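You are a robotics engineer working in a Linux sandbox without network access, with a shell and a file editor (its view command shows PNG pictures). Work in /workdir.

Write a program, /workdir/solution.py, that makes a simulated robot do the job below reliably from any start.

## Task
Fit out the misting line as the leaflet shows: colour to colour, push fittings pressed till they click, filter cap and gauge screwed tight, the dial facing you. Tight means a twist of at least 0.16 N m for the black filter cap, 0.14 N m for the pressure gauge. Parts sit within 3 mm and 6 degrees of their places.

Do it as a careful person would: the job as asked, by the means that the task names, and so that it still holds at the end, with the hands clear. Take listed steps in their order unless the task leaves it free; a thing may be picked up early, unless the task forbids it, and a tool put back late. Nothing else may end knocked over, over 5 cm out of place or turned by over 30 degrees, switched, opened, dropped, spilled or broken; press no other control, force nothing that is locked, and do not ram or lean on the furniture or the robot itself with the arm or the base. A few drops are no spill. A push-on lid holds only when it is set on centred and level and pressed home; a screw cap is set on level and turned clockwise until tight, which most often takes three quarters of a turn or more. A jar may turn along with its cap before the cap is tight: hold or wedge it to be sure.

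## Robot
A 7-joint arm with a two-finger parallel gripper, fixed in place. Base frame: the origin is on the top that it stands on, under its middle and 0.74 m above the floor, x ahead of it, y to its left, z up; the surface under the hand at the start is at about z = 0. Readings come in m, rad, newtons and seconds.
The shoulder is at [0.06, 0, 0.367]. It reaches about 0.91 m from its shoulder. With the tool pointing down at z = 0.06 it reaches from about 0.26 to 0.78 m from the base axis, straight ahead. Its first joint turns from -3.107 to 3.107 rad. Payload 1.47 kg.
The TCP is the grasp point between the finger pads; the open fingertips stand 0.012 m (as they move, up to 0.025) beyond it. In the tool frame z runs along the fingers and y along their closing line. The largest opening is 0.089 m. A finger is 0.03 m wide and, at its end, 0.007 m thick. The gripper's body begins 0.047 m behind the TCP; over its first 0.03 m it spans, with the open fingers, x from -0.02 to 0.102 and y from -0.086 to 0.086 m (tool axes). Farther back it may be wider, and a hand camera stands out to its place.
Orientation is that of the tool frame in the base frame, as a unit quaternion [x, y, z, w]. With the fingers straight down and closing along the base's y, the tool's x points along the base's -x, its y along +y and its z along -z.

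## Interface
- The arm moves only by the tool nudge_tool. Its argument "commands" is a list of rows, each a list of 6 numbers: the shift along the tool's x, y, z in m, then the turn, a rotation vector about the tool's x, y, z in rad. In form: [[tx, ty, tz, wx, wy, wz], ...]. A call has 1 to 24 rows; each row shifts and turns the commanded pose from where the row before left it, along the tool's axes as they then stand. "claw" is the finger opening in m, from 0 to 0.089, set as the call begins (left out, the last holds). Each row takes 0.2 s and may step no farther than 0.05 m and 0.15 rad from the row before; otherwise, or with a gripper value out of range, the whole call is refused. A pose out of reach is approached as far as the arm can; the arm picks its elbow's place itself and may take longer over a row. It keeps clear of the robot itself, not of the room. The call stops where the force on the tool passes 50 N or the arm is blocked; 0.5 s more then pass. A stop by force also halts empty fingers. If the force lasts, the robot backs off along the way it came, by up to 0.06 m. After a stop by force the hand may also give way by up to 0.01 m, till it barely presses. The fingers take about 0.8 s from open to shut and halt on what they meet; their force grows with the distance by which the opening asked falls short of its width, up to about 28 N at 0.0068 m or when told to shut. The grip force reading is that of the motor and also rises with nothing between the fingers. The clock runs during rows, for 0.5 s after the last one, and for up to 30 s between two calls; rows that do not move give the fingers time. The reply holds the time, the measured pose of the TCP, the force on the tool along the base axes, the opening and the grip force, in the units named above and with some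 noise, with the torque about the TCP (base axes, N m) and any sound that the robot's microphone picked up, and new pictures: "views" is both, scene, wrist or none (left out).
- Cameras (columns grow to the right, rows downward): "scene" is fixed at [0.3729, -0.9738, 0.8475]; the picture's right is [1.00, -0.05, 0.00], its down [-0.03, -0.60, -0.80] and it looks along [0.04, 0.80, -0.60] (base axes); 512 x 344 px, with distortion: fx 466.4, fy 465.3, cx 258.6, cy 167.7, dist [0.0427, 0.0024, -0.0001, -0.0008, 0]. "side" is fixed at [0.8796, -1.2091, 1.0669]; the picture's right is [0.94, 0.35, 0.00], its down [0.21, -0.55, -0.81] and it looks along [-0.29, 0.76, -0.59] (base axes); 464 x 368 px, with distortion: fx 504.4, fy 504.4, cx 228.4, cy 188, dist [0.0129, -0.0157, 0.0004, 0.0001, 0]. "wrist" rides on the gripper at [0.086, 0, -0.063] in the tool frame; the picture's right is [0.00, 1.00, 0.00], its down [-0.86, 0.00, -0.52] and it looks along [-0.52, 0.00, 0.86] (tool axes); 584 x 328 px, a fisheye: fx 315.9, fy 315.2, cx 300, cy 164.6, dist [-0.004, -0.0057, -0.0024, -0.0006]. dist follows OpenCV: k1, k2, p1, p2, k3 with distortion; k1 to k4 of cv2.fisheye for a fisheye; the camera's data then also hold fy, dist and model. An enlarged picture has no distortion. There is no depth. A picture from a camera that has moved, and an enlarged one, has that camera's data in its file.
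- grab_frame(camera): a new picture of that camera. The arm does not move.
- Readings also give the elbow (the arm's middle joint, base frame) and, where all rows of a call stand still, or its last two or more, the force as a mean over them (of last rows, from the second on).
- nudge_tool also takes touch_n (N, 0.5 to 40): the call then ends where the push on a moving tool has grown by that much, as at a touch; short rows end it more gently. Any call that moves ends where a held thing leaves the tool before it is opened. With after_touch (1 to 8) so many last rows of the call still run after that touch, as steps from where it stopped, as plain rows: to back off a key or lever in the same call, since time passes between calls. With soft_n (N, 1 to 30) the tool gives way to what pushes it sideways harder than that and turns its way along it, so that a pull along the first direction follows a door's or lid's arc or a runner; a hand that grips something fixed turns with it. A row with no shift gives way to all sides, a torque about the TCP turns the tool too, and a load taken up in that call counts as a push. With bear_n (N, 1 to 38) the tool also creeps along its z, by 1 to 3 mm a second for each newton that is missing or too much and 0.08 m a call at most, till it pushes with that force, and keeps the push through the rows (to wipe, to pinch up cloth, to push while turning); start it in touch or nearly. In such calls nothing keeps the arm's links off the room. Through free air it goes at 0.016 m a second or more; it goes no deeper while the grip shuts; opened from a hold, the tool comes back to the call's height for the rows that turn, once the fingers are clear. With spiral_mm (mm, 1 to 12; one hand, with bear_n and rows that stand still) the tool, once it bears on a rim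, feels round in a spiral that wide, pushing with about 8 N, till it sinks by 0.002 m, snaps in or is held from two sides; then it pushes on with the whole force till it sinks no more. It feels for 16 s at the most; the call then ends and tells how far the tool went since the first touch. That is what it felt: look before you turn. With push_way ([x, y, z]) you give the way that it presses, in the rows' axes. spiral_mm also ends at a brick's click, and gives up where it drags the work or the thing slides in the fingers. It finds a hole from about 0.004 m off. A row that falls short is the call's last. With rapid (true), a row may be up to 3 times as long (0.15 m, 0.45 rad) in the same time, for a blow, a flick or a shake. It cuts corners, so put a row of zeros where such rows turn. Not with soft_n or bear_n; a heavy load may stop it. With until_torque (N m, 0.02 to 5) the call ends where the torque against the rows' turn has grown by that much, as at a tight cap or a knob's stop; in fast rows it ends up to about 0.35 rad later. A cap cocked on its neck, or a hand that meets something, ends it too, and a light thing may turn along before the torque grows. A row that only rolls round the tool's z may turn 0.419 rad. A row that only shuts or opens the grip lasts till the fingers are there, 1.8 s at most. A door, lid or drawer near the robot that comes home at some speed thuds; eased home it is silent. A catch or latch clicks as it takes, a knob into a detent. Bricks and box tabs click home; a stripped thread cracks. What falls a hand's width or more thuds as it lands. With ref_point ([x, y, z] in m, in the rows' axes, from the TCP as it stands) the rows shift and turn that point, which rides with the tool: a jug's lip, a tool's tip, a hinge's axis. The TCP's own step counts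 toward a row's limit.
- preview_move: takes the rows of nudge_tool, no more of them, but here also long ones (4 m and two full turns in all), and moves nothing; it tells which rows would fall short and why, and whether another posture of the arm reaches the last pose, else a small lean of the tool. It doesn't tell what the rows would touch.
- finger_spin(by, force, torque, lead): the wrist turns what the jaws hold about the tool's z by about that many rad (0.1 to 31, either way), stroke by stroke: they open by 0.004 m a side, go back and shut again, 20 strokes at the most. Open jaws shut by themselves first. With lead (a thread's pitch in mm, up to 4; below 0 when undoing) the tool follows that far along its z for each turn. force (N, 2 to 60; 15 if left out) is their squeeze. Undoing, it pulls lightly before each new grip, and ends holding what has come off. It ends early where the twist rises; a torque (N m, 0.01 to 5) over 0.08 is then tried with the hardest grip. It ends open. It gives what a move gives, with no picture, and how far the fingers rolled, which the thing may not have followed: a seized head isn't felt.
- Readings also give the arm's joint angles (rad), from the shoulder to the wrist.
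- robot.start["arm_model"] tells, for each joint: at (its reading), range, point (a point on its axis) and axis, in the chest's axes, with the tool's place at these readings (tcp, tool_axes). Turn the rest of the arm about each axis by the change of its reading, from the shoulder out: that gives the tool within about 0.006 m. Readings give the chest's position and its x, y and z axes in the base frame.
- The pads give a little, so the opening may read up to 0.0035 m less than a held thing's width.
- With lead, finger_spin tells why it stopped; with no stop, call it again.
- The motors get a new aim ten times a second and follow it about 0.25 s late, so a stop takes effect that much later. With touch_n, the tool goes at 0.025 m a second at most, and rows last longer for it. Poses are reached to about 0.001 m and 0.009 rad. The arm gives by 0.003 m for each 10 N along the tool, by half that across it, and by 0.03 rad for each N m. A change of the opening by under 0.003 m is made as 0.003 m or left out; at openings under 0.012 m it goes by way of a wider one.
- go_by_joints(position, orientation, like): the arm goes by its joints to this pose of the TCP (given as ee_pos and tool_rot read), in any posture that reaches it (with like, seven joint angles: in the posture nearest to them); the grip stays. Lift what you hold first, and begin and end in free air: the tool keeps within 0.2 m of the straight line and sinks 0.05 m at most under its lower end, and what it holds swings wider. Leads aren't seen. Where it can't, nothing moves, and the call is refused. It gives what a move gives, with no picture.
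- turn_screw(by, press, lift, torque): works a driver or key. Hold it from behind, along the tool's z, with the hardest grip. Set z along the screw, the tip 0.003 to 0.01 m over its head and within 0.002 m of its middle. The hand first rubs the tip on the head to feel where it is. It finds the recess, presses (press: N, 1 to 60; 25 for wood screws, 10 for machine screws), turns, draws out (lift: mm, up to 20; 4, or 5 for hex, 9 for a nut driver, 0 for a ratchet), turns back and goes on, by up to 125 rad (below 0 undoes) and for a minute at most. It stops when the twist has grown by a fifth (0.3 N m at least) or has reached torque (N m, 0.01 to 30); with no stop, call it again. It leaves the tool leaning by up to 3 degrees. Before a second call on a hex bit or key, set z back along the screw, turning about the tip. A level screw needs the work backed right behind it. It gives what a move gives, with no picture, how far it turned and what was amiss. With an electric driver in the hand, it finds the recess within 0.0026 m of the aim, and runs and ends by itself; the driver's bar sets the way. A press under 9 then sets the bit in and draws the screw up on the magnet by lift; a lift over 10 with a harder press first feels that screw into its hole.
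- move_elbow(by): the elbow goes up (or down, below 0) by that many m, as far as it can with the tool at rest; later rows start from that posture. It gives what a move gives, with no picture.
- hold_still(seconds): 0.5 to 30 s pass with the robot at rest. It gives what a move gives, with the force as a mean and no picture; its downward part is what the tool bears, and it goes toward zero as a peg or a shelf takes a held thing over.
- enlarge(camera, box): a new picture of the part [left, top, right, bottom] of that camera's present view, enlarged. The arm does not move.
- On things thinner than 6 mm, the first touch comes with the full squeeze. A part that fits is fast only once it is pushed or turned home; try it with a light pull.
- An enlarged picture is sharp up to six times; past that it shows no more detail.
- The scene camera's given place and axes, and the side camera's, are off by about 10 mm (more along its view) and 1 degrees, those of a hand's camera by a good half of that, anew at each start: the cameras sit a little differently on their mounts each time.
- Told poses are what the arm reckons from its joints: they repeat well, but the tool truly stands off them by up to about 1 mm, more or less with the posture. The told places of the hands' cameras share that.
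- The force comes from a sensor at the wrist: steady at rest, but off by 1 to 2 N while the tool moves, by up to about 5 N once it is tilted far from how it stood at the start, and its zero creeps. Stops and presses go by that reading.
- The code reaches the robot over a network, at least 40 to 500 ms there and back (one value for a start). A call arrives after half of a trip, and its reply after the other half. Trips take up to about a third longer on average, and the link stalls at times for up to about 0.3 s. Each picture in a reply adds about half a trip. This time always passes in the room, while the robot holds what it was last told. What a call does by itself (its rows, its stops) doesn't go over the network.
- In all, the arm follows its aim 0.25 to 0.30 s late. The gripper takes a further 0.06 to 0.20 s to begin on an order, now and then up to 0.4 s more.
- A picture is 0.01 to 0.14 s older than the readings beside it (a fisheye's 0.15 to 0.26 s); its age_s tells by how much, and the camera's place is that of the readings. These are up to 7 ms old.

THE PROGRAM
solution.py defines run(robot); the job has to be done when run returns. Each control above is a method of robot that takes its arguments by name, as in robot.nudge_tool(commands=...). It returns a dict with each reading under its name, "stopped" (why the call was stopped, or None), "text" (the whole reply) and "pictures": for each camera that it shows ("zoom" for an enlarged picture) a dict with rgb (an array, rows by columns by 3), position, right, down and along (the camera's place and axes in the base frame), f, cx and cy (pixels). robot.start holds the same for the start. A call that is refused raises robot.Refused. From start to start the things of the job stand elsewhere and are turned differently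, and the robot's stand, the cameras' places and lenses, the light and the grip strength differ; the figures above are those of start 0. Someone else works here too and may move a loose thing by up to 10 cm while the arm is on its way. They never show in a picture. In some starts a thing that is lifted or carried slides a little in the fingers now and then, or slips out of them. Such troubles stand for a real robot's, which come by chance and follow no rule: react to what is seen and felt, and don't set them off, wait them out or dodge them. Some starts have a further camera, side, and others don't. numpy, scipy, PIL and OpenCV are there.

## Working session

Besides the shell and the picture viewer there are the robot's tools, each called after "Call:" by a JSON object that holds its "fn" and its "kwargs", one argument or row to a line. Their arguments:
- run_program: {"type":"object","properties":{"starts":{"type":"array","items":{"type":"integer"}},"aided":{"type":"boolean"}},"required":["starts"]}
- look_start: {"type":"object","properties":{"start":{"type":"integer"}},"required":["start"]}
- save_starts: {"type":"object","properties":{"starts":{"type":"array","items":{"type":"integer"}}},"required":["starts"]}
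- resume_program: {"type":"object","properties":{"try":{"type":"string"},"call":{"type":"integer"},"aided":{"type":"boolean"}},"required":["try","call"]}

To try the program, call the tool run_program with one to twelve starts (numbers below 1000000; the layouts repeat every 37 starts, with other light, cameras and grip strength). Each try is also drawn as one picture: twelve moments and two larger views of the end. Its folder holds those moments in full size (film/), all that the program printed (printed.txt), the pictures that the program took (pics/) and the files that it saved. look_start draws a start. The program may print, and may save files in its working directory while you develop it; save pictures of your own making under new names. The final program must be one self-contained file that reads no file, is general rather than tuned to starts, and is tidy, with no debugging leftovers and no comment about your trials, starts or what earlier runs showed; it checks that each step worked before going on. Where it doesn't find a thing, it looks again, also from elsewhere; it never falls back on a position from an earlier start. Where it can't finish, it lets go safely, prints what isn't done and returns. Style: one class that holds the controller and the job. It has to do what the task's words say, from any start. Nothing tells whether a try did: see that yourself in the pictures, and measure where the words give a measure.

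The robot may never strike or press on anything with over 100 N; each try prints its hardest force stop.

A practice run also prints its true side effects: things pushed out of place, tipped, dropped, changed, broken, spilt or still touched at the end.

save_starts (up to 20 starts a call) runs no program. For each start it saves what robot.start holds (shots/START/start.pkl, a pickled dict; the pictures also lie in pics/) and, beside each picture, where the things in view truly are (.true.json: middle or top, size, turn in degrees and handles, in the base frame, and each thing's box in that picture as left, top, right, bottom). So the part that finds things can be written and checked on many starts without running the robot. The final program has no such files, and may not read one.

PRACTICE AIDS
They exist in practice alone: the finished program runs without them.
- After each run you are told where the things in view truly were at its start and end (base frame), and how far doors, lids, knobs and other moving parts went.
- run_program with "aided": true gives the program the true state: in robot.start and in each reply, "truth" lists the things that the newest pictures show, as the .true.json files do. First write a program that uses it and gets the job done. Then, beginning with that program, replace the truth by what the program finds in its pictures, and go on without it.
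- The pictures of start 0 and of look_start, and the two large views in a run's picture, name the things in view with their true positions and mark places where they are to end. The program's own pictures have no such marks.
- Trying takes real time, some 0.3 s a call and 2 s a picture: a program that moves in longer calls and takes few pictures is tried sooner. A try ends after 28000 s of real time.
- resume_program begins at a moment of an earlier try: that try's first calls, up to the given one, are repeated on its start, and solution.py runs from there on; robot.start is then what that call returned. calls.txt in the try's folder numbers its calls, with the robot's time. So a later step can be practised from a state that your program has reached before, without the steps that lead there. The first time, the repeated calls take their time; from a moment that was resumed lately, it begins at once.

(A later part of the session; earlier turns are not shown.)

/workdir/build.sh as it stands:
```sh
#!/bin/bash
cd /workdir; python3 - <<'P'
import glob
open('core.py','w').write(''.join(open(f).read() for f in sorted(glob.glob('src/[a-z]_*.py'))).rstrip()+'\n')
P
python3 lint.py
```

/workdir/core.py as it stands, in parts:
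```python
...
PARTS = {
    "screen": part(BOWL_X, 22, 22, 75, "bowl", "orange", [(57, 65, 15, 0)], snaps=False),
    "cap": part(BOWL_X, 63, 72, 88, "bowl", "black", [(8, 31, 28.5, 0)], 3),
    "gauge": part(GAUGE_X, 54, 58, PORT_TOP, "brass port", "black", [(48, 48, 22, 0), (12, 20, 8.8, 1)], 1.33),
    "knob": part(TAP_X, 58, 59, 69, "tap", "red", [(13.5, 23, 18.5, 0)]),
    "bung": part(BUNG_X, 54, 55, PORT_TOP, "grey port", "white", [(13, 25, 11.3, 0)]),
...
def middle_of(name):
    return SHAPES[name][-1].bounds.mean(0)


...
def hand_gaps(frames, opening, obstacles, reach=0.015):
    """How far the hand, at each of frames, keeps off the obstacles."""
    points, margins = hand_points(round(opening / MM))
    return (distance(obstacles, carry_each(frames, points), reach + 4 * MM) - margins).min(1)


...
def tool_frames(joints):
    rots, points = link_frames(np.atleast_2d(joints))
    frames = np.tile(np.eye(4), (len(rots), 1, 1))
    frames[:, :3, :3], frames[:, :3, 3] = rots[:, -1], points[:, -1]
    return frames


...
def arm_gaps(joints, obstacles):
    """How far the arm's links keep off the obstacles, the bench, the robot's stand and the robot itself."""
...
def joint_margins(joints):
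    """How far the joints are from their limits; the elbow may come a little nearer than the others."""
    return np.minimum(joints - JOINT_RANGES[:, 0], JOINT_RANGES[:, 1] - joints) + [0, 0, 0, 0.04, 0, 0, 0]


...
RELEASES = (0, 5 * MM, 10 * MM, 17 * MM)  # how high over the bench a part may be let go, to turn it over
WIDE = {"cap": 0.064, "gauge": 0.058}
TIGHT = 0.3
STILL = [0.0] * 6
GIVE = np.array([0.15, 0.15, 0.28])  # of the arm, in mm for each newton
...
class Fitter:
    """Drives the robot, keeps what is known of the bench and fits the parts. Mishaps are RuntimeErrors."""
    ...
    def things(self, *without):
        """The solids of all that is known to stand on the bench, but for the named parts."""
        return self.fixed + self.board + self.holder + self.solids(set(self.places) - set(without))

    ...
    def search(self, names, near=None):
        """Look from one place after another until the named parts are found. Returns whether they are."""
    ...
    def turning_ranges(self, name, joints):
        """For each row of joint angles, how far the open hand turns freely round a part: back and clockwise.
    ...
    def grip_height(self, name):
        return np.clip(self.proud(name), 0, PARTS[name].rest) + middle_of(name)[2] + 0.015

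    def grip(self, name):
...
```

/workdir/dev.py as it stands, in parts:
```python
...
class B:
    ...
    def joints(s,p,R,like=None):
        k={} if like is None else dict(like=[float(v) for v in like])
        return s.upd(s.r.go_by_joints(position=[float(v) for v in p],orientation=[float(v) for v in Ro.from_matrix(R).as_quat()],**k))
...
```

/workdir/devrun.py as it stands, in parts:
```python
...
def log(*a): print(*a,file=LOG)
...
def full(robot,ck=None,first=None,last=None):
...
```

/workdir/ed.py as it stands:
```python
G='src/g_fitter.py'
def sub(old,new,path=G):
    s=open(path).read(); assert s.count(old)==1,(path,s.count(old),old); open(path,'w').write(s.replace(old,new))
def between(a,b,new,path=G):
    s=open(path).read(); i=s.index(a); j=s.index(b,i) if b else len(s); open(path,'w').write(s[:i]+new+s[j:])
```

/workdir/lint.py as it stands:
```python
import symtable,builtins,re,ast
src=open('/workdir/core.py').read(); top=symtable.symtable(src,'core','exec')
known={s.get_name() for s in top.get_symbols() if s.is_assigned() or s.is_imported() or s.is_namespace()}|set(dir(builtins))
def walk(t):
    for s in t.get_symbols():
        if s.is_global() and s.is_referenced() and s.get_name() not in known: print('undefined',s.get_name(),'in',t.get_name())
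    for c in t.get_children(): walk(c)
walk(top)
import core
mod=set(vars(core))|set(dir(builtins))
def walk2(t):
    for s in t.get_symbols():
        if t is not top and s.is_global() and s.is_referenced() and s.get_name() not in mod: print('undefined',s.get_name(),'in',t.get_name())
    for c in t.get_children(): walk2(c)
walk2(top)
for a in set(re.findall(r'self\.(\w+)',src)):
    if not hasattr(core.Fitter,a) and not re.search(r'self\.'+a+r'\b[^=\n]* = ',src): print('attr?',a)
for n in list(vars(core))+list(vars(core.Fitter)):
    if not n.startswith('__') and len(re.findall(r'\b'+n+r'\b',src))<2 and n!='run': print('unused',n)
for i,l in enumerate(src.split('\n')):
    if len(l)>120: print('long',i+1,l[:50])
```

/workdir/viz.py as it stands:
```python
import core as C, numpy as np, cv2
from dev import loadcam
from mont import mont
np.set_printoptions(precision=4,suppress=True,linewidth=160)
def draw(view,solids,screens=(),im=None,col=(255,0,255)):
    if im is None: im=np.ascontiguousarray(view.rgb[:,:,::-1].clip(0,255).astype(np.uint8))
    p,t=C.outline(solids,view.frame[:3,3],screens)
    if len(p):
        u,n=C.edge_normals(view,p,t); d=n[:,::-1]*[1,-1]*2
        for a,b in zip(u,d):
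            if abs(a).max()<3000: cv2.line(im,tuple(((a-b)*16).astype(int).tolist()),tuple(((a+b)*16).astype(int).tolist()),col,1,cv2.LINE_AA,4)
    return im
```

```bash
cd /workdir && ls runs/045_start1131 && head -c 600 runs/045_start1131/calls.txt && awk 'NR>=225 && NR<=300' runs/045_start1131/calls.txt | cut -c1-110 | head -30
```

```text
calls.txt
film
film.png
pics
printed.txt
solution.py
1 1.7 s go_by_joints
2 3.2 s go_by_joints
3 4.9 s go_by_joints
4 6.5 s go_by_joints
5 7.6 s nudge_tool
6 7.8 s grab_frame
7 10.2 s go_by_joints
8 12.0 s nudge_tool
9 12.2 s grab_frame
10 14.7 s go_by_joints
11 15.8 s nudge_tool
12 16.0 s grab_frame
13 19.5 s go_by_joints
14 21.2 s go_by_joints
15 22.9 s go_by_joints
16 24.0 s nudge_tool
17 24.1 s enlarge
18 25.9 s go_by_joints
19 27.6 s go_by_joints
20 29.3 s go_by_joints
21 31.0 s go_by_joints
22 32.1 s nudge_tool
23 32.4 s enlarge
24 34.1 s go_by_joints
25 35.8 s go_by_joints
26 37.4 s go_by_joints
27 38.9 s go_by_joints
28 40.0 s nudge_tool225 382.4 s nudge_tool
226 383.4 s nudge_tool
227 385.2 s nudge_tool
228 386.6 s nudge_tool
229 387.9 s nudge_tool
230 390.1 s nudge_tool
231 391.2 s nudge_tool
232 392.3 s nudge_tool
233 393.4 s nudge_tool
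234 394.5 s nudge_tool
235 396.3 s nudge_tool
236 397.6 s nudge_tool
237 398.8 s nudge_tool
238 400.1 s nudge_tool
239 401.9 s nudge_tool
240 403.7 s go_by_joints
241 405.4 s go_by_joints
242 406.7 s nudge_tool
243 407.6 s nudge_tool
244 410.1 s nudge_tool
245 411.2 s nudge_tool
246 412.3 s nudge_tool
247 413.2 s nudge_tool
248 415.1 s nudge_tool
249 416.1 s nudge_tool
250 417.2 s nudge_tool
251 419.1 s nudge_tool
252 420.5 s nudge_tool
253 421.7 s nudge_tool
254 423.0 s nudge_tool
```

View /workdir/runs/045_start1131/film.png

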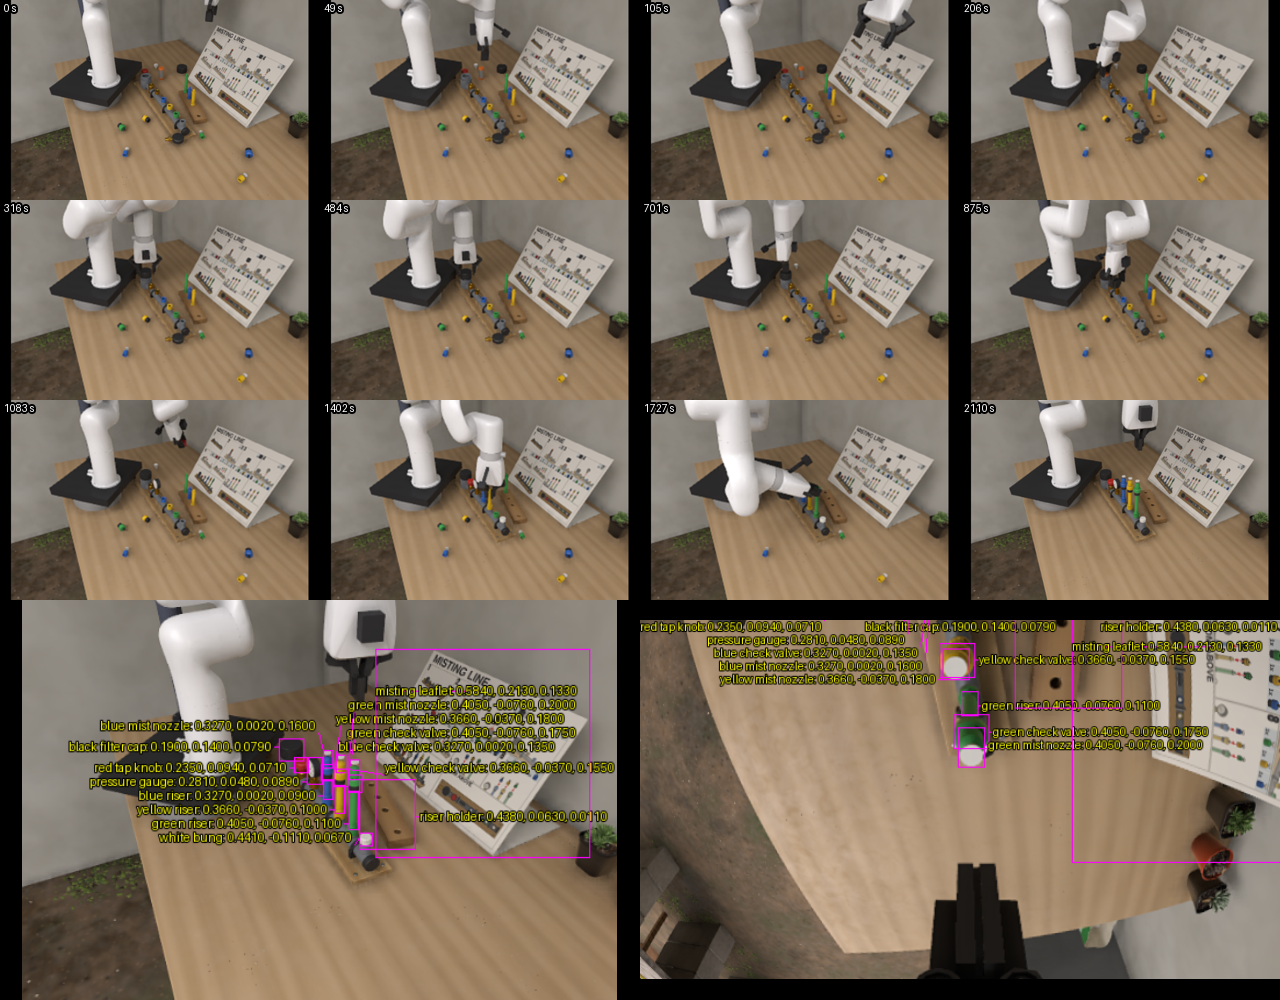

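```bash
cd /workdir && cat > solution.py <<'E'
import sys; sys.path.insert(0,'/workdir')
from devrun import *
_tr=C.Fitter.turning_range
def tr(s,name):
    r=_tr(s,name); th=s.things(name,C.PARTS[name].base); q=s.joints[None]; fr=C.tool_frames(q)
    log('RANGE',r.round(2),s.turning_ranges(name,q)[0].round(2),s.allowed,'q',s.joints.round(2),'gaps',np.round([1000*C.hand_gaps(fr,C.WIDE[name],th+C.FOOT,0.01)[0],1000*C.hand_gaps(fr,C.WIDE[name],C.COLUMN+C.POST,0.05)[0],1000*C.arm_gaps(q,th)[0],C.joint_margins(q).min()],2),'lean',s.lean)
    return r
C.Fitter.turning_range=tr
def run(robot): full(robot,last='cap')
E
grep -l "no room to turn" runs/*/printed.txt | xargs grep -c "no room to turn"
```

```text
runs/024_start1/printed.txt:6
runs/029_start12/printed.txt:12
runs/029_start21/printed.txt:12
runs/029_start35/printed.txt:12
runs/030_start12/printed.txt:12
runs/030_start21/printed.txt:1
runs/030_start35/printed.txt:12
runs/031_start1/printed.txt:1
runs/031_start21/printed.txt:1
runs/031_start23/printed.txt:1
runs/032_start10/printed.txt:1
runs/032_start17/printed.txt:2
runs/032_start9/printed.txt:1
runs/036_start133/printed.txt:1
runs/036_start539/printed.txt:1
runs/039_start133/printed.txt:1
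runs/039_start539/printed.txt:3
runs/039_start65/printed.txt:1
runs/042_start491/printed.txt:1
runs/043_start749/printed.txt:1
runs/045_start1119/printed.txt:1
runs/045_start1131/printed.txt:8
```

Call:
{"fn": "run_program", "kwargs": {
  "starts": [1131,1119,21],
  "aided": true
}}

```text
start 1131: the program ran to its end; ended at 607 s after 363 calls; force stops 0; side effects: none; picture: runs/046_start1131/film.png
truly, at the start (base frame, m): filter screen middle [0.229, 0.254, 0.033], turned 86.0 degrees; black filter cap middle [0.311, 0.363, 0.016], turned -1.0 degrees; pressure gauge middle [0.426, -0.166, 0.021], turned 116.0 degrees; red tap knob middle [0.128, 0.271, 0.013], turned 104.0 degrees; white bung middle [0.163, 0.35, 0.013], turned 135.0 degrees; blue riser middle [0.417, 0.096, 0.046], turned -57.0 degrees; yellow riser middle [0.444, 0.054, 0.056], turned -57.0 degrees; green riser middle [0.39, 0.139, 0.066], turned -57.0 degrees; blue check valve middle [0.687, -0.142, 0.013], turned 96.0 degrees; yellow check valve middle [0.279, -0.087, 0.013], turned -26.0 degrees; green check valve middle [0.212, -0.167, 0.013], turned 151.0 degrees; blue mist nozzle middle [0.28, -0.271, 0.009], turned 100.0 degrees; yellow mist nozzle middle [0.673, -0.245, 0.009], turned 58.0 degrees; green mist nozzle middle [0.515, -0.099, 0.009], turned 117.0 degrees; misting leaflet middle [0.584, 0.213, 0.133], turned -43.0 degrees; riser holder middle [0.438, 0.063, 0.011], turned -57.0 degrees
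truly, at the end (base frame, m): filter screen middle [0.19, 0.14, 0.055], turned -71.0 degrees; black filter cap middle [0.19, 0.14, 0.079], turned 108.0 degrees; pressure gauge middle [0.426, -0.166, 0.021], turned 116.0 degrees; red tap knob middle [0.128, 0.271, 0.013], turned 104.0 degrees; white bung middle [0.163, 0.35, 0.013], turned 135.0 degrees; blue riser middle [0.417, 0.096, 0.046], turned -57.0 degrees; yellow riser middle [0.444, 0.054, 0.056], turned -57.0 degrees; green riser middle [0.39, 0.139, 0.066], turned -57.0 degrees; blue check valve middle [0.687, -0.142, 0.013], turned 96.0 degrees; yellow check valve middle [0.279, -0.087, 0.013], turned -26.0 degrees; green check valve middle [0.212, -0.167, 0.013], turned 151.0 degrees; blue mist nozzle middle [0.28, -0.271, 0.009], turned 100.0 degrees; yellow mist nozzle middle [0.673, -0.245, 0.009], turned 58.0 degrees; green mist nozzle middle [0.515, -0.099, 0.009], turned 117.0 degrees; riser holder middle [0.438, 0.063, 0.011], turned -57.0 degrees; misting leaflet middle [0.584, 0.213, 0.133], turned -43.0 degrees
cap: the hand has no room to turn
cap: the hand has no room to turn
cap: the hand has no room to turn
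cap: the hand has no room to turn
Not fitted: cap, gauge, knob, bung, blue riser, yellow riser, green riser, blue valve, yellow valve, green valve, blue nozzle, yellow nozzle, green nozzle
real 468 robot 384 calls 362

start 1119: the program ran to its end; ended at 548 s after 328 calls; force stops 0; side effects: none; picture: runs/046_start1119/film.png
truly, at the start (base frame, m): filter screen middle [0.237, 0.373, 0.033], turned 5.0 degrees; black filter cap middle [0.121, 0.35, 0.016], turned 174.0 degrees; pressure gauge middle [0.287, 0.195, 0.014], turned 14.0 degrees; red tap knob middle [0.229, 0.053, 0.013], turned 110.0 degrees; white bung middle [0.178, 0.301, 0.013], turned 52.0 degrees; blue riser middle [0.361, 0.248, 0.046], turned -41.0 degrees; yellow riser middle [0.399, 0.216, 0.056], turned -41.0 degrees; green riser middle [0.323, 0.281, 0.066], turned -41.0 degrees; blue check valve middle [0.426, -0.154, 0.013], turned 162.0 degrees; yellow check valve middle [0.512, 0.008, 0.013], turned 131.0 degrees; green check valve middle [0.398, 0.081, 0.013], turned -34.0 degrees; blue mist nozzle middle [0.621, -0.03, 0.009], turned -70.0 degrees; yellow mist nozzle middle [0.567, 0.028, 0.009], turned 126.0 degrees; green mist nozzle middle [0.564, 0.177, 0.009], turned -44.0 degrees; misting leaflet middle [0.455, 0.42, 0.133], turned -49.0 degrees; riser holder middle [0.391, 0.222, 0.011], turned -41.0 degrees
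truly, at the end (base frame, m): filter screen middle [0.189, 0.211, 0.055], turned 6.0 degrees; black filter cap middle [0.19, 0.211, 0.079], turned 174.0 degrees; pressure gauge middle [0.287, 0.195, 0.014], turned 14.0 degrees; red tap knob middle [0.229, 0.053, 0.013], turned 110.0 degrees; white bung middle [0.178, 0.301, 0.013], turned 52.0 degrees; blue riser middle [0.361, 0.248, 0.046], turned -41.0 degrees; yellow riser middle [0.399, 0.216, 0.056], turned -41.0 degrees; green riser middle [0.323, 0.281, 0.066], turned -41.0 degrees; blue check valve middle [0.426, -0.154, 0.013], turned 162.0 degrees; yellow check valve middle [0.512, 0.008, 0.013], turned 131.0 degrees; green check valve middle [0.466, -0.286, 0.013], turned 82.0 degrees; blue mist nozzle middle [0.621, -0.03, 0.009], turned -70.0 degrees; yellow mist nozzle middle [0.567, 0.028, 0.009], turned 126.0 degrees; green mist nozzle middle [0.564, 0.177, 0.009], turned -44.0 degrees; bung holder middle [0.069, 0.281, 0.01], turned -45.0 degrees; riser holder middle [0.391, 0.222, 0.011], turned -41.0 degrees
cap: the hand has no room to turn
Not fitted: cap, gauge, knob, bung, blue riser, yellow riser, green riser, blue valve, yellow valve, green valve, blue nozzle, yellow nozzle, green nozzle
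real 447 robot 352 calls 328

start 21: the program ran to its end; ended at 582 s after 292 calls; force stops 0; side effects: none; picture: runs/046_start21/film.png
truly, at the start (base frame, m): filter screen middle [0.229, 0.254, 0.033], turned 86.0 degrees; black filter cap middle [0.311, 0.363, 0.016], turned -1.0 degrees; pressure gauge middle [0.426, -0.166, 0.021], turned 116.0 degrees; red tap knob middle [0.128, 0.271, 0.013], turned 104.0 degrees; white bung middle [0.163, 0.35, 0.013], turned 135.0 degrees; blue riser middle [0.417, 0.096, 0.046], turned -57.0 degrees; yellow riser middle [0.444, 0.054, 0.056], turned -57.0 degrees; green riser middle [0.39, 0.139, 0.066], turned -57.0 degrees; blue check valve middle [0.687, -0.142, 0.013], turned 96.0 degrees; yellow check valve middle [0.279, -0.087, 0.013], turned -26.0 degrees; green check valve middle [0.212, -0.167, 0.013], turned 151.0 degrees; blue mist nozzle middle [0.28, -0.271, 0.009], turned 100.0 degrees; yellow mist nozzle middle [0.673, -0.245, 0.009], turned 58.0 degrees; green mist nozzle middle [0.515, -0.099, 0.009], turned 117.0 degrees; misting leaflet middle [0.584, 0.213, 0.133], turned -43.0 degrees; bung holder middle [0.069, 0.211, 0.01], turned -45.0 degrees
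truly, at the end (base frame, m): filter screen middle [0.189, 0.139, 0.055], turned -64.0 degrees; black filter cap middle [0.19, 0.14, 0.079], turned 154.0 degrees; pressure gauge middle [0.426, -0.166, 0.021], turned 116.0 degrees; red tap knob middle [0.128, 0.271, 0.013], turned 104.0 degrees; white bung middle [0.163, 0.35, 0.013], turned 135.0 degrees; blue riser middle [0.417, 0.096, 0.046], turned -57.0 degrees; yellow riser middle [0.444, 0.054, 0.056], turned -57.0 degrees; green riser middle [0.39, 0.139, 0.066], turned -57.0 degrees; blue check valve middle [0.687, -0.142, 0.013], turned 96.0 degrees; yellow check valve middle [0.279, -0.087, 0.013], turned -26.0 degrees; green check valve middle [0.212, -0.167, 0.013], turned 151.0 degrees; blue mist nozzle middle [0.28, -0.271, 0.009], turned 100.0 degrees; yellow mist nozzle middle [0.673, -0.245, 0.009], turned 58.0 degrees; green mist nozzle middle [0.515, -0.099, 0.009], turned 117.0 degrees; bung holder middle [0.069, 0.211, 0.01], turned -45.0 degrees; riser holder middle [0.438, 0.063, 0.011], turned -57.0 degrees
cap: the hand has no room to turn
Not fitted: cap, gauge, knob, bung, blue riser, yellow riser, green riser, blue valve, yellow valve, green valve, blue nozzle, yellow nozzle, green nozzle
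real 440 robot 359 calls 291
```

```bash
cd /workdir && for s in 1131 1119; do echo == $s; sed -n '/> screw_in cap/,$p' runs/046_start$s/log.txt | grep -E "RANGE|^> (hover|regrip)|^! regrip|'j':" | sed -E "s/.*'sum': \[[^]]*, ([-0-9.]+)\], 'j': (\[[^]]*\]).*op [0-9.]+(.{0,60}).*/   turn \1 \3/" | tr -s ' ' | cut -c1-170 | head -44; done
```

```text
== 1131
> hover cap 0.039957971700999684 0.064
> regrip cap 1
RANGE [-2.32 1.2 ] [-2.4 1.2] [4.363, -2.618] q [ 2.74 -0.46 -1.61 2.86 2.04 -0.52 -0.72] gaps [10. 50. 37. 0.31] lean 0.0
 turn -2318.0 
RANGE [0. 3.6] [-0. 3.6] [6.283, -0.175] q [ 2.69 -0.89 -1.58 2.92 1.74 -0.91 -2.8 ] gaps [ 4.69 48.53 36.36 0.25] lean 0.0
 turn 2000.0 
 turn 1514.6 
> regrip cap 1
RANGE [-3.36 0.15] [-3.6 0.15] [3.142, -3.665] q [ 2.88 -0.28 -1.82 2.8 2.36 -0.39 0.13] gaps [ 2.41 50. 37. 0.17] lean 0.0
 turn -3365.0 
RANGE [-0.05 3.6 ] [-0.3 3.6] [6.283, -0.349] q [ 2.7 -0.9 -1.59 2.92 1.73 -0.91 -2.64] gaps [ 2.86 50. 36.23 0.27] lean 0.0
 turn 2000.0 
 turn 1518.8 
> regrip cap 1
RANGE [-3.54 0.15] [-3.75 0.15] [2.967, -3.84] q [ 2.9 -0.29 -1.81 2.81 2.31 -0.39 0.35] gaps [ 0.93 44.14 37. 0.15] lean 0.0
 turn -3540.0 
RANGE [-0.05 3.75] [-0.15 3.75] [6.283, -0.349] q [ 2.7 -0.92 -1.61 2.92 1.71 -0.93 -2.64] gaps [ 0.83 50. 35.48 0.27] lean 0.0
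 turn 2000.0 
 turn 1692.5 
> regrip cap 1
RANGE [-0.3 0. ] [-0.3 0. ] [2.793, -4.014] q [ 2.91 -0.3 -1.8 2.82 2.26 -0.39 0.56] gaps [-0.48 29.65 37. 0.14] lean 0.0
 turn -300.0 
RANGE [-3.54 0.3 ] [-3.6 0.3] [3.142, -3.84] q [ 2.84 -0.37 -1.73 2.84 2.14 -0.44 0.38] gaps [ 0.72 50. 37. 0.21] lean 0.0
 turn 300.0 
> regrip cap 1
RANGE [-3.71 0. ] [-3.9 0. ] [2.793, -4.014] q [ 2.88 -0.33 -1.78 2.82 2.22 -0.4 0.58] gaps [ 0.38 31.53 37. 0.17] lean 0.0
 turn -3714.0 
RANGE [-0.05 0. ] [-0.15 0. ] [6.283, -0.349] q [ 2.71 -0.92 -1.62 2.92 1.69 -0.93 -2.66] gaps [-0.56 50. 34.81 0.27] lean 0.0
> regrip cap 1
RANGE [-0.05 0. ] [-0.15 0. ] [6.283, -0.349] q [ 2.71 -0.92 -1.62 2.92 1.69 -0.93 -2.66] gaps [-0.56 50. 34.81 0.27] lean 0.0
! regrip the hand has no room to turn
> hover cap 0.03469406118856902 0.064
> regrip cap 1
RANGE [-1.79 0.75] [-1.8 0.75] [4.712, -2.094] q [ 2.8 -0.45 -1.67 2.86 2.03 -0.5 -1.22] gaps [10. 50. 37. 0.25] lean 0.0
 turn -1794.0 
RANGE [0. 0.] [-0. 0.] [6.283, -0.175] q [ 2.72 -0.8 -1.61 2.92 1.75 -0.81 -2.79] gaps [ 0.59 48.95 37. 0.26] lean 0.0
> regrip cap 1
RANGE [0. 0.] [-0. 0.] [6.283, -0.175] q [ 2.72 -0.8 -1.61 2.92 1.75 -0.81 -2.79] gaps [ 0.57 49.13 37. 0.26] lean 0.0
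! regrip the hand has no room to turn
> hover cap 0.03469406118856902 0.064
> regrip cap 1
RANGE [-2.32 0.9 ] [-2.4 0.9] [4.189, -2.618] q [ 2.79 -0.47 -1.66 2.86 2. -0.52 -0.68] gaps [10. 50. 37. 0.26] lean 0.0
 turn -2318.0 
RANGE [0. 0.] [-0.15 0. ] [6.283, -0.175] q [ 2.72 -0.86 -1.62 2.92 1.72 -0.87 -2.78] gaps [ 0.35 48.98 36.17 0.27] lean 0.0
== 1119
> hover cap 0.03987693065516558 0.064
> regrip cap 1
RANGE [-3.9 2.14] [-3.9 2.25] [2.443, -4.712] q [ 0.98 -0.12 0.05 3.03 0.02 0.23 0.75] gaps [10. 50. 37. 0.16] lean 0.0
 turn -3900.0 
RANGE [-0. 5.85] [-0. 5.85] [6.283, -0.698] q [ 1.53 -0.14 -0.62 3.02 -0.33 0.26 -2.92] gaps [ 6.75 50. 37. 0.13] lean 0.0
 turn 2000.0 
 turn 2000.0 
 turn 1851.1 
> regrip cap 1
RANGE [-5.7 0.22] [-5.7 0.3] [0.524, -6.283] q [ 0.67 -0.12 0.41 3.02 0.21 0.23 2.58] gaps [ 1.3 50. 34.02 0.16] lean 0.0
 turn -5700.0 
RANGE [-0. 5.85] [-0. 5.85] [6.283, -0.873] q [ 1.48 -0.12 -0.56 3.02 -0.26 0.23 -2.82] gaps [10. 50. 37. 0.17] lean 0.0
 turn 2000.0 
 turn 2000.0 
 turn 1689.3 
> regrip cap 1
RANGE [-0.45 0.05] [-0.45 0.15] [0.349, -6.283] q [ 0.69 -0.1 0.39 3.02 0.21 0.21 2.72] gaps [-0.07 50. 35.32 0.17] lean 0.0
 turn -450.0 
RANGE [-0. 0.3] [-0. 0.3] [0.873, -5.585] q [ 0.73 -0.1 0.34 3.03 0.16 0.21 2.3 ] gaps [ 0.37 50. 35.63 0.16] lean 0.0
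 turn 300.0 
> regrip cap 1
RANGE [-0.3 0. ] [-0.3 0. ] [0.524, -5.934] q [ 0.69 -0.1 0.39 3.02 0.18 0.21 2.59] gaps [ 0.48 50. 35.35 0.16] lean 0.0
 turn -300.0 
RANGE [-5.28 0.57] [-5.4 0.6] [0.873, -5.585] q [ 0.72 -0.09 0.35 3.02 0.16 0.2 2.3 ] gaps [ 0.64 50. 36.1 0.16] lean 0.0
 turn 300.0 
> regrip cap 1
RANGE [-0.3 0. ] [-0.3 0. ] [0.524, -5.934] q [ 0.67 -0.09 0.41 3.02 0.18 0.2 2.59] gaps [-0.1 50. 35.63 0.16] lean 0.0
 turn -300.0 
RANGE [-0. 0.3] [-0. 0.3] [0.873, -5.585] q [ 0.71 -0.09 0.36 3.02 0.17 0.21 2.29] gaps [ 0.3 50. 36.39 0.17] lean 0.0
 turn 300.0 
> regrip cap 1
RANGE [-0.3 0. ] [-0.3 0. ] [0.524, -5.934] q [ 0.66 -0.09 0.42 3.02 0.19 0.21 2.58] gaps [-0.17 50. 35.97 0.17] lean 0.0
 turn -300.0 
RANGE [-0. 0.15] [-0. 0.15] [0.873, -5.585] q [ 0.7 -0.09 0.38 3.02 0.18 0.21 2.29] gaps [ 0.2 50. 36.33 0.17] lean 0.0
 turn 150.0 
> regrip cap 1
RANGE [-0. 0.] [-0. 0.] [0.698, -5.76] q [ 0.68 -0.09 0.4 3.02 0.19 0.21 2.43] gaps [ 0.85 50. 36.08 0.17] lean 0.0
! regrip the hand has no room to turn
> hover cap 0.03379133376487184 0.064
> regrip cap 1
RANGE [-1.35 0.6 ] [-1.35 0.6 ] [1.745, -5.236] q [ 1.43 -0.09 -0.48 3.02 -0.21 0.2 1.42] gaps [10. 50. 37. 0.16] lean 0.0
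 turn -1350.0 
RANGE [-3.15 2.7 ] [-3.15 2.7 ] [3.142, -3.84] q [ 1.56 -0.1 -0.63 3.02 -0.27 0.21 0.11] gaps [ 3.22 50. 37. 0.17] lean 0.0
 turn 1950.0 
```

```bash
cd /workdir && python3 - <<'E'
from ed import *
sub('''WIDE = {"cap": 0.064, "gauge": 0.058}
TIGHT = 0.3
''','''WIDE = {"cap": 0.064, "gauge": 0.058}  # the opening at which the fingers turn freely round a threaded part
HIGH = {"cap": 0.037, "gauge": 0.063}  # the TCP's height over its foot
TIGHT = 0.3  # N m
''')
sub('''PARTS[name].rest) + middle_of(name)[2] + 0.015
''','''PARTS[name].rest) + HIGH[name]
''')
E
./build.sh; python3 -c "
import core as C; print(C.middle_of('gauge'),C.middle_of('cap'))"
```

```text
[0.    0.    0.048] [0.    0.    0.016]
```

Call:
{"fn": "run_program", "kwargs": {
  "starts": [1131,1119,775,757,749],
  "aided": true
}}

```text
start 1131: the program ran to its end; ended at 469 s after 268 calls; force stops 0; side effects: none; picture: runs/047_start1131/film.png
truly, at the start (base frame, m): filter screen middle [0.229, 0.254, 0.033], turned 86.0 degrees; black filter cap middle [0.311, 0.363, 0.016], turned -1.0 degrees; pressure gauge middle [0.426, -0.166, 0.021], turned 116.0 degrees; red tap knob middle [0.128, 0.271, 0.013], turned 104.0 degrees; white bung middle [0.163, 0.35, 0.013], turned 135.0 degrees; blue riser middle [0.417, 0.096, 0.046], turned -57.0 degrees; yellow riser middle [0.444, 0.054, 0.056], turned -57.0 degrees; green riser middle [0.39, 0.139, 0.066], turned -57.0 degrees; blue check valve middle [0.687, -0.142, 0.013], turned 96.0 degrees; yellow check valve middle [0.279, -0.087, 0.013], turned -26.0 degrees; green check valve middle [0.212, -0.167, 0.013], turned 151.0 degrees; blue mist nozzle middle [0.28, -0.271, 0.009], turned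 100.0 degrees; yellow mist nozzle middle [0.673, -0.245, 0.009], turned 58.0 degrees; green mist nozzle middle [0.515, -0.099, 0.009], turned 117.0 degrees; misting leaflet middle [0.584, 0.213, 0.133], turned -43.0 degrees; riser holder middle [0.438, 0.063, 0.011], turned -57.0 degrees
truly, at the end (base frame, m): filter screen middle [0.189, 0.14, 0.055], turned -64.0 degrees; black filter cap middle [0.19, 0.14, 0.079], turned 164.0 degrees; pressure gauge middle [0.426, -0.166, 0.021], turned 116.0 degrees; red tap knob middle [0.128, 0.271, 0.013], turned 104.0 degrees; white bung middle [0.163, 0.35, 0.013], turned 135.0 degrees; blue riser middle [0.417, 0.096, 0.046], turned -57.0 degrees; yellow riser middle [0.444, 0.054, 0.056], turned -57.0 degrees; green riser middle [0.39, 0.139, 0.066], turned -57.0 degrees; blue check valve middle [0.687, -0.142, 0.013], turned 96.0 degrees; yellow check valve middle [0.279, -0.087, 0.013], turned -26.0 degrees; green check valve middle [0.212, -0.167, 0.013], turned 151.0 degrees; blue mist nozzle middle [0.28, -0.271, 0.009], turned 100.0 degrees; yellow mist nozzle middle [0.673, -0.245, 0.009], turned 58.0 degrees; green mist nozzle middle [0.515, -0.099, 0.009], turned 117.0 degrees; bung holder middle [0.069, 0.211, 0.01], turned -45.0 degrees; riser holder middle [0.438, 0.063, 0.011], turned -57.0 degrees
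Not fitted: cap, gauge, knob, bung, blue riser, yellow riser, green riser, blue valve, yellow valve, green valve, blue nozzle, yellow nozzle, green nozzle
real 461 robot 344 calls 267

start 1119: the program ran to its end; ended at 427 s after 240 calls; force stops 0; side effects: none; picture: runs/047_start1119/film.png
truly, at the start (base frame, m): filter screen middle [0.237, 0.373, 0.033], turned 5.0 degrees; black filter cap middle [0.121, 0.35, 0.016], turned 174.0 degrees; pressure gauge middle [0.287, 0.195, 0.014], turned 14.0 degrees; red tap knob middle [0.229, 0.053, 0.013], turned 110.0 degrees; white bung middle [0.178, 0.301, 0.013], turned 52.0 degrees; blue riser middle [0.361, 0.248, 0.046], turned -41.0 degrees; yellow riser middle [0.399, 0.216, 0.056], turned -41.0 degrees; green riser middle [0.323, 0.281, 0.066], turned -41.0 degrees; blue check valve middle [0.426, -0.154, 0.013], turned 162.0 degrees; yellow check valve middle [0.512, 0.008, 0.013], turned 131.0 degrees; green check valve middle [0.398, 0.081, 0.013], turned -34.0 degrees; blue mist nozzle middle [0.621, -0.03, 0.009], turned -70.0 degrees; yellow mist nozzle middle [0.567, 0.028, 0.009], turned 126.0 degrees; green mist nozzle middle [0.564, 0.177, 0.009], turned -44.0 degrees; misting leaflet middle [0.455, 0.42, 0.133], turned -49.0 degrees; riser holder middle [0.391, 0.222, 0.011], turned -41.0 degrees
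truly, at the end (base frame, m): filter screen middle [0.189, 0.211, 0.055], turned 50.0 degrees; black filter cap middle [0.19, 0.211, 0.079], turned -156.0 degrees; pressure gauge middle [0.287, 0.195, 0.014], turned 14.0 degrees; red tap knob middle [0.229, 0.053, 0.013], turned 110.0 degrees; white bung middle [0.178, 0.301, 0.013], turned 52.0 degrees; blue riser middle [0.361, 0.248, 0.046], turned -41.0 degrees; yellow riser middle [0.399, 0.216, 0.056], turned -41.0 degrees; green riser middle [0.323, 0.281, 0.066], turned -41.0 degrees; blue check valve middle [0.426, -0.154, 0.013], turned 162.0 degrees; yellow check valve middle [0.512, 0.008, 0.013], turned 131.0 degrees; green check valve middle [0.398, 0.081, 0.013], turned -34.0 degrees; blue mist nozzle middle [0.621, -0.03, 0.009], turned -70.0 degrees; yellow mist nozzle middle [0.567, 0.028, 0.009], turned 126.0 degrees; green mist nozzle middle [0.564, 0.177, 0.009], turned -44.0 degrees; bung holder middle [0.069, 0.281, 0.01], turned -45.0 degrees; riser holder middle [0.391, 0.222, 0.011], turned -41.0 degrees
Not fitted: cap, gauge, knob, bung, blue riser, yellow riser, green riser, blue valve, yellow valve, green valve, blue nozzle, yellow nozzle, green nozzle
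real 437 robot 315 calls 240

start 775: the program ran to its end; ended at 441 s after 253 calls; force stops 0; side effects: none; picture: runs/047_start775/film.png
truly, at the start (base frame, m): filter screen middle [0.422, -0.037, 0.033], turned 158.0 degrees; black filter cap middle [0.298, 0.099, 0.016], turned 99.0 degrees; pressure gauge middle [0.304, -0.37, 0.014], turned -112.0 degrees; red tap knob middle [0.421, -0.156, 0.013], turned -14.0 degrees; white bung middle [0.13, -0.145, 0.013], turned -171.0 degrees; blue riser middle [0.344, -0.17, 0.046], turned -88.0 degrees; yellow riser middle [0.345, -0.22, 0.056], turned -88.0 degrees; green riser middle [0.342, -0.12, 0.066], turned -88.0 degrees; blue check valve middle [0.088, -0.305, 0.013], turned 103.0 degrees; yellow check valve middle [0.435, -0.377, 0.013], turned -5.0 degrees; green check valve middle [0.415, -0.264, 0.013], turned -167.0 degrees; blue mist nozzle middle [0.337, -0.603, 0.009], turned -82.0 degrees; yellow mist nozzle middle [0.078, -0.434, 0.009], turned -43.0 degrees; green mist nozzle middle [0.378, -0.421, 0.009], turned -22.0 degrees; misting leaflet middle [0.582, -0.2, 0.133], turned -90.0 degrees; riser holder middle [0.345, -0.21, 0.011], turned -88.0 degrees
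truly, at the end (base frame, m): filter screen middle [0.233, -0.035, 0.055], turned 24.0 degrees; black filter cap middle [0.233, -0.035, 0.079], turned 69.0 degrees; pressure gauge middle [0.304, -0.37, 0.014], turned -112.0 degrees; red tap knob middle [0.421, -0.156, 0.013], turned -14.0 degrees; white bung middle [0.13, -0.145, 0.013], turned -171.0 degrees; blue riser middle [0.344, -0.17, 0.046], turned -88.0 degrees; yellow riser middle [0.345, -0.22, 0.056], turned -88.0 degrees; green riser middle [0.342, -0.12, 0.066], turned -88.0 degrees; blue check valve middle [0.088, -0.305, 0.013], turned 103.0 degrees; yellow check valve middle [0.435, -0.377, 0.013], turned -5.0 degrees; green check valve middle [0.415, -0.264, 0.013], turned -167.0 degrees; blue mist nozzle middle [0.337, -0.603, 0.009], turned -82.0 degrees; yellow mist nozzle middle [0.078, -0.434, 0.009], turned -43.0 degrees; green mist nozzle middle [0.378, -0.421, 0.009], turned -22.0 degrees; bung holder middle [0.198, 0.1, 0.01], turned -90.0 degrees; riser holder middle [0.345, -0.21, 0.011], turned -88.0 degrees
Not fitted: cap, gauge, knob, bung, blue riser, yellow riser, green riser, blue valve, yellow valve, green valve, blue nozzle, yellow nozzle, green nozzle
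real 435 robot 331 calls 252

start 757: the program ran to its end; ended at 467 s after 274 calls; force stops 0; side effects: none; picture: runs/047_start757/film.png
truly, at the start (base frame, m): filter screen middle [0.427, 0.04, 0.033], turned 65.0 degrees; black filter cap middle [0.206, -0.052, 0.016], turned -92.0 degrees; pressure gauge middle [0.319, 0.254, 0.01], turned -161.0 degrees; red tap knob middle [0.226, 0.326, 0.013], turned -76.0 degrees; white bung middle [0.175, 0.049, 0.013], turned -150.0 degrees; blue riser middle [0.303, 0.186, 0.046], turned -42.0 degrees; yellow riser middle [0.34, 0.152, 0.056], turned -42.0 degrees; green riser middle [0.266, 0.22, 0.066], turned -42.0 degrees; blue check valve middle [0.501, -0.17, 0.013], turned 152.0 degrees; yellow check valve middle [0.628, -0.159, 0.013], turned 88.0 degrees; green check valve middle [0.492, 0.028, 0.013], turned 53.0 degrees; blue mist nozzle middle [0.362, 0.238, 0.009], turned 94.0 degrees; yellow mist nozzle middle [0.571, 0.054, 0.009], turned -23.0 degrees; green mist nozzle middle [0.414, -0.242, 0.009], turned -88.0 degrees; misting leaflet middle [0.563, 0.259, 0.133], turned -45.0 degrees; riser holder middle [0.333, 0.159, 0.011], turned -42.0 degrees
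truly, at the end (base frame, m): filter screen middle [0.19, 0.14, 0.055], turned -26.0 degrees; black filter cap middle [0.19, 0.14, 0.079], turned -146.0 degrees; pressure gauge middle [0.319, 0.254, 0.01], turned -161.0 degrees; red tap knob middle [0.226, 0.326, 0.013], turned -76.0 degrees; white bung middle [0.175, 0.049, 0.013], turned -150.0 degrees; blue riser middle [0.303, 0.186, 0.046], turned -42.0 degrees; yellow riser middle [0.34, 0.152, 0.056], turned -42.0 degrees; green riser middle [0.266, 0.22, 0.066], turned -42.0 degrees; blue check valve middle [0.501, -0.17, 0.013], turned 152.0 degrees; yellow check valve middle [0.628, -0.159, 0.013], turned 88.0 degrees; green check valve middle [0.492, 0.028, 0.013], turned 53.0 degrees; blue mist nozzle middle [0.362, 0.238, 0.009], turned 94.0 degrees; yellow mist nozzle middle [0.571, 0.054, 0.009], turned -23.0 degrees; green mist nozzle middle [0.414, -0.242, 0.009], turned -88.0 degrees; bung holder middle [0.069, 0.211, 0.01], turned -45.0 degrees; riser holder middle [0.333, 0.159, 0.011], turned -42.0 degrees
Not fitted: cap, gauge, knob, bung, blue riser, yellow riser, green riser, blue valve, yellow valve, green valve, blue nozzle, yellow nozzle, green nozzle
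real 474 robot 345 calls 273

start 749: the program ran to its end; ended at 387 s after 224 calls; force stops 0; side effects: none; picture: runs/047_start749/film.png
truly, at the start (base frame, m): filter screen middle [0.237, 0.373, 0.033], turned 5.0 degrees; black filter cap middle [0.121, 0.35, 0.016], turned 174.0 degrees; pressure gauge middle [0.287, 0.195, 0.014], turned 14.0 degrees; red tap knob middle [0.229, 0.053, 0.013], turned 110.0 degrees; white bung middle [0.178, 0.301, 0.013], turned 52.0 degrees; blue riser middle [0.361, 0.248, 0.046], turned -41.0 degrees; yellow riser middle [0.399, 0.216, 0.056], turned -41.0 degrees; green riser middle [0.323, 0.281, 0.066], turned -41.0 degrees; blue check valve middle [0.426, -0.154, 0.013], turned 162.0 degrees; yellow check valve middle [0.512, 0.008, 0.013], turned 131.0 degrees; green check valve middle [0.398, 0.081, 0.013], turned -34.0 degrees; blue mist nozzle middle [0.621, -0.03, 0.009], turned -70.0 degrees; yellow mist nozzle middle [0.567, 0.028, 0.009], turned 126.0 degrees; green mist nozzle middle [0.564, 0.177, 0.009], turned -44.0 degrees; riser holder middle [0.391, 0.222, 0.011], turned -41.0 degrees
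truly, at the end (base frame, m): filter screen middle [0.19, 0.211, 0.055], turned 26.0 degrees; black filter cap middle [0.19, 0.211, 0.079], turned -166.0 degrees; pressure gauge middle [0.287, 0.195, 0.014], turned 14.0 degrees; red tap knob middle [0.229, 0.053, 0.013], turned 110.0 degrees; white bung middle [0.178, 0.301, 0.013], turned 52.0 degrees; blue riser middle [0.361, 0.248, 0.046], turned -41.0 degrees; yellow riser middle [0.399, 0.216, 0.056], turned -41.0 degrees; green riser middle [0.323, 0.281, 0.066], turned -41.0 degrees; blue check valve middle [0.426, -0.154, 0.013], turned 162.0 degrees; yellow check valve middle [0.512, 0.008, 0.013], turned 131.0 degrees; green check valve middle [0.398, 0.081, 0.013], turned -34.0 degrees; blue mist nozzle middle [0.621, -0.03, 0.009], turned -70.0 degrees; yellow mist nozzle middle [0.567, 0.028, 0.009], turned 126.0 degrees; green mist nozzle middle [0.564, 0.177, 0.009], turned -44.0 degrees; bung holder middle [0.069, 0.281, 0.01], turned -45.0 degrees; riser holder middle [0.391, 0.222, 0.011], turned -41.0 degrees
Not fitted: cap, gauge, knob, bung, blue riser, yellow riser, green riser, blue valve, yellow valve, green valve, blue nozzle, yellow nozzle, green nozzle
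real 422 robot 296 calls 224
```

```bash
cd /workdir && cat > tq.py <<'E'
"""final tightening torque per screw_in"""
import sys,glob,re
for run in sys.argv[1:]:
  for p in sorted(glob.glob('runs/%s_start*/log.txt'%run.zfill(3))):
    out=[];cur=None
    for l in open(p):
        if l.startswith('> screw_in'): cur=[l.split()[2],[]]; out.append(cur)
        elif l.startswith('> press'): cur=None
        elif cur:
            m=re.search(r"F \[.*?\] \[.*?, .*?, (.*?)\]",l)
            if m: cur[1].append(float(m[1]))
            if 'crack' in l: cur[0]+=' CRACK'
    print(p[5:-8],[(n,max(t)) for n,t in out])
E
python3 tq.py 47 44; grep -h RANGE runs/047_start*/log.txt | sed -E 's/.*gaps \[ *([-0-9.]+).*lean (.*)/\1 \2/' | sort -n | head -4
```

```text
047_start1119 [('cap', 0.53)]
047_start1131 [('cap', 0.39)]
047_start749 [('cap', 0.55)]
047_start757 [('cap', 0.3)]
047_start775 [('cap', 0.34)]
044_start751 [('cap', 0.32), ('gauge', 0.7)]
044_start753 [('cap', 0.32), ('gauge', 0.4)]
044_start756 [('cap', 0.31), ('gauge', 0.43)]
044_start757 [('cap', 0.49), ('gauge', 0.89)]
044_start758 [('cap', 0.31), ('gauge', 0.31)]
044_start759 [('cap', 0.3), ('gauge', 0.44)]
044_start763 [('cap', 0.55), ('gauge', 0.72)]
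044_start771 [('cap', 0.45), ('gauge', 0.31)]
044_start772 [('cap', 0.32), ('gauge', 0.53)]
044_start774 [('cap', 0.3), ('gauge', 0.53)]
044_start775 [('cap', 0.31), ('gauge', 0.34)]
044_start776 [('cap', 0.66), ('gauge', 0.69)]
1.05 0.0
1.23 0.0
1.25 0.0
1.79 0.0
```

```bash
cd /workdir && grep -l "crack" runs/*/log.txt runs/*/printed.txt; python3 tq.py $(seq 26 44) | grep -oE "'(cap|gauge)[A-Z ]*', [0-9.]+" | sort -t, -k2 -n -r | head -14 | tr '\n' ';'; echo; T=1 python3 lv.py 44 757 "> press gauge" -12 | cut -c1-190; T=1 python3 lv.py 44 776 "> press cap" -10 | cut -c1-190
```

```text
'cap', 1.13;'cap', 0.93;'cap', 0.86;'cap', 0.74;'gauge', 0.73;'gauge', 0.67;'gauge', 0.64;'gauge', 0.6;'gauge', 0.6;'cap', 0.58;'cap', 0.57;'cap', 0.55;'cap', 0.55;'cap', 0.54;
#418 n {[0,0,0,0,0,40]} [281.  48.1 116.8] F [-0.01,-0.23,2.47] [-0.17,-0.2,0.16] op18.1
#419 n {[0,0,0,0,0,40]} [281.2 48.1 116.8] F [0.15,-0.1,2.42] [-0.17,-0.12,0.16] op18.1
#420 n {[0,0,0,0,0,40]} [281.  48.2 116.8] F [0.08,-0.06,2.43] [0.14,0.2,-0.17] op18.1
#421 n {[0,0,0,0,0,40]} [281.  48.2 116.8] F [0.3,-0.44,2.03] [0.12,0.15,-0.2] op18.1
#422 n {[0,0,0,0,0,40]} [281.1 48.2 116.8] F [0.3,-0.66,2.08] [-0.12,-0.02,0.03] op18.1
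#423 n {[0,0,0,0,0,40]} [281.1 48.1 116.7] F [-0.08,-0.12,2.46] [-0.22,-0.21,0.24] op18.1
#424 n {[0,0,0,0,0,15]} [281.1 48.1 116.7] F [-0.13,0.0,2.47] [-0.05,0.06,0.13] op18.1
#425 n {[0,0,0,0,0,40]} [281.  48.1 116.7] F [0.27,-0.12,2.31] [0.19,0.18,-0.24] op18.1
#426 n {[0,0,0,0,0,40]} [281.1 48.1 116.6] F [0.36,-1.04,2.12] [-0.16,-0.03,0.89] op18.3
#427 n {claw: 0.05,[still]} [281.2 48.1 116.6] F [0.32,-0.15,0.73] [-0.02,0.04,0.02] op57.3
#428 n {[-0.1,-0.1,-40]} [280.8 48.1 157.1] F [0.1,0.1,0.4] [-0.02,0.01,0.01] op57.3
> press gauge 6
#204 n {[0,0,0,0,0,15]} [295.7 104.3 94.4] F [0.13,-0.46,0.71] [0.01,0.01,0.28] op56.1
#205 n {[0,0,0,0,0,15]} [295.7 104.3 94.4] F [0.09,-0.39,0.62] [0.01,0.01,0.26] op56.1
#206 n {[0,0,0,0,0,15]} [295.7 104.3 94.4] F [-0.06,-0.57,0.61] [0.02,-0.01,0.29] op56.1
#207 n {[0,0,0,0,0,15]} [295.7 104.3 94.4] F [0.28,-0.62,0.39] [0.03,0.06,0.27] op56.1
#208 n {[0,0,0,0,0,15]} [295.7 104.3 94.4] F [0.26,-0.74,0.36] [0.05,0.02,0.29] op56.1
#209 n {[0,0,0,0,0,15]} [295.7 104.3 94.4] F [0.24,-0.57,0.48] [0.02,0.02,0.28] op56.1
#210 n {[0,0,0,0,0,15]} [295.7 104.4 94.4] F [0.55,-0.88,0.48] [0.02,0.05,0.66] op56.1
#211 n {claw: 0.06,[still]} [295.7 104.4 94.3] F [0.22,-0.17,0.3] [0.01,0.03,-0.01] op64.
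#212 n {[0.1,0.2,-40]} [295.8 104.4 134.5] F [0.0,-0.1,0.1] [0.02,0.0,-0.02] op64.
> press cap 6Traceback (most recent call last):
  File "/workdir/tq.py", line 13, in <module>
    print(p[5:-8],[(n,max(t)) for n,t in out])
                      ~~~^^^
ValueError: max() iterable argument is empty
```

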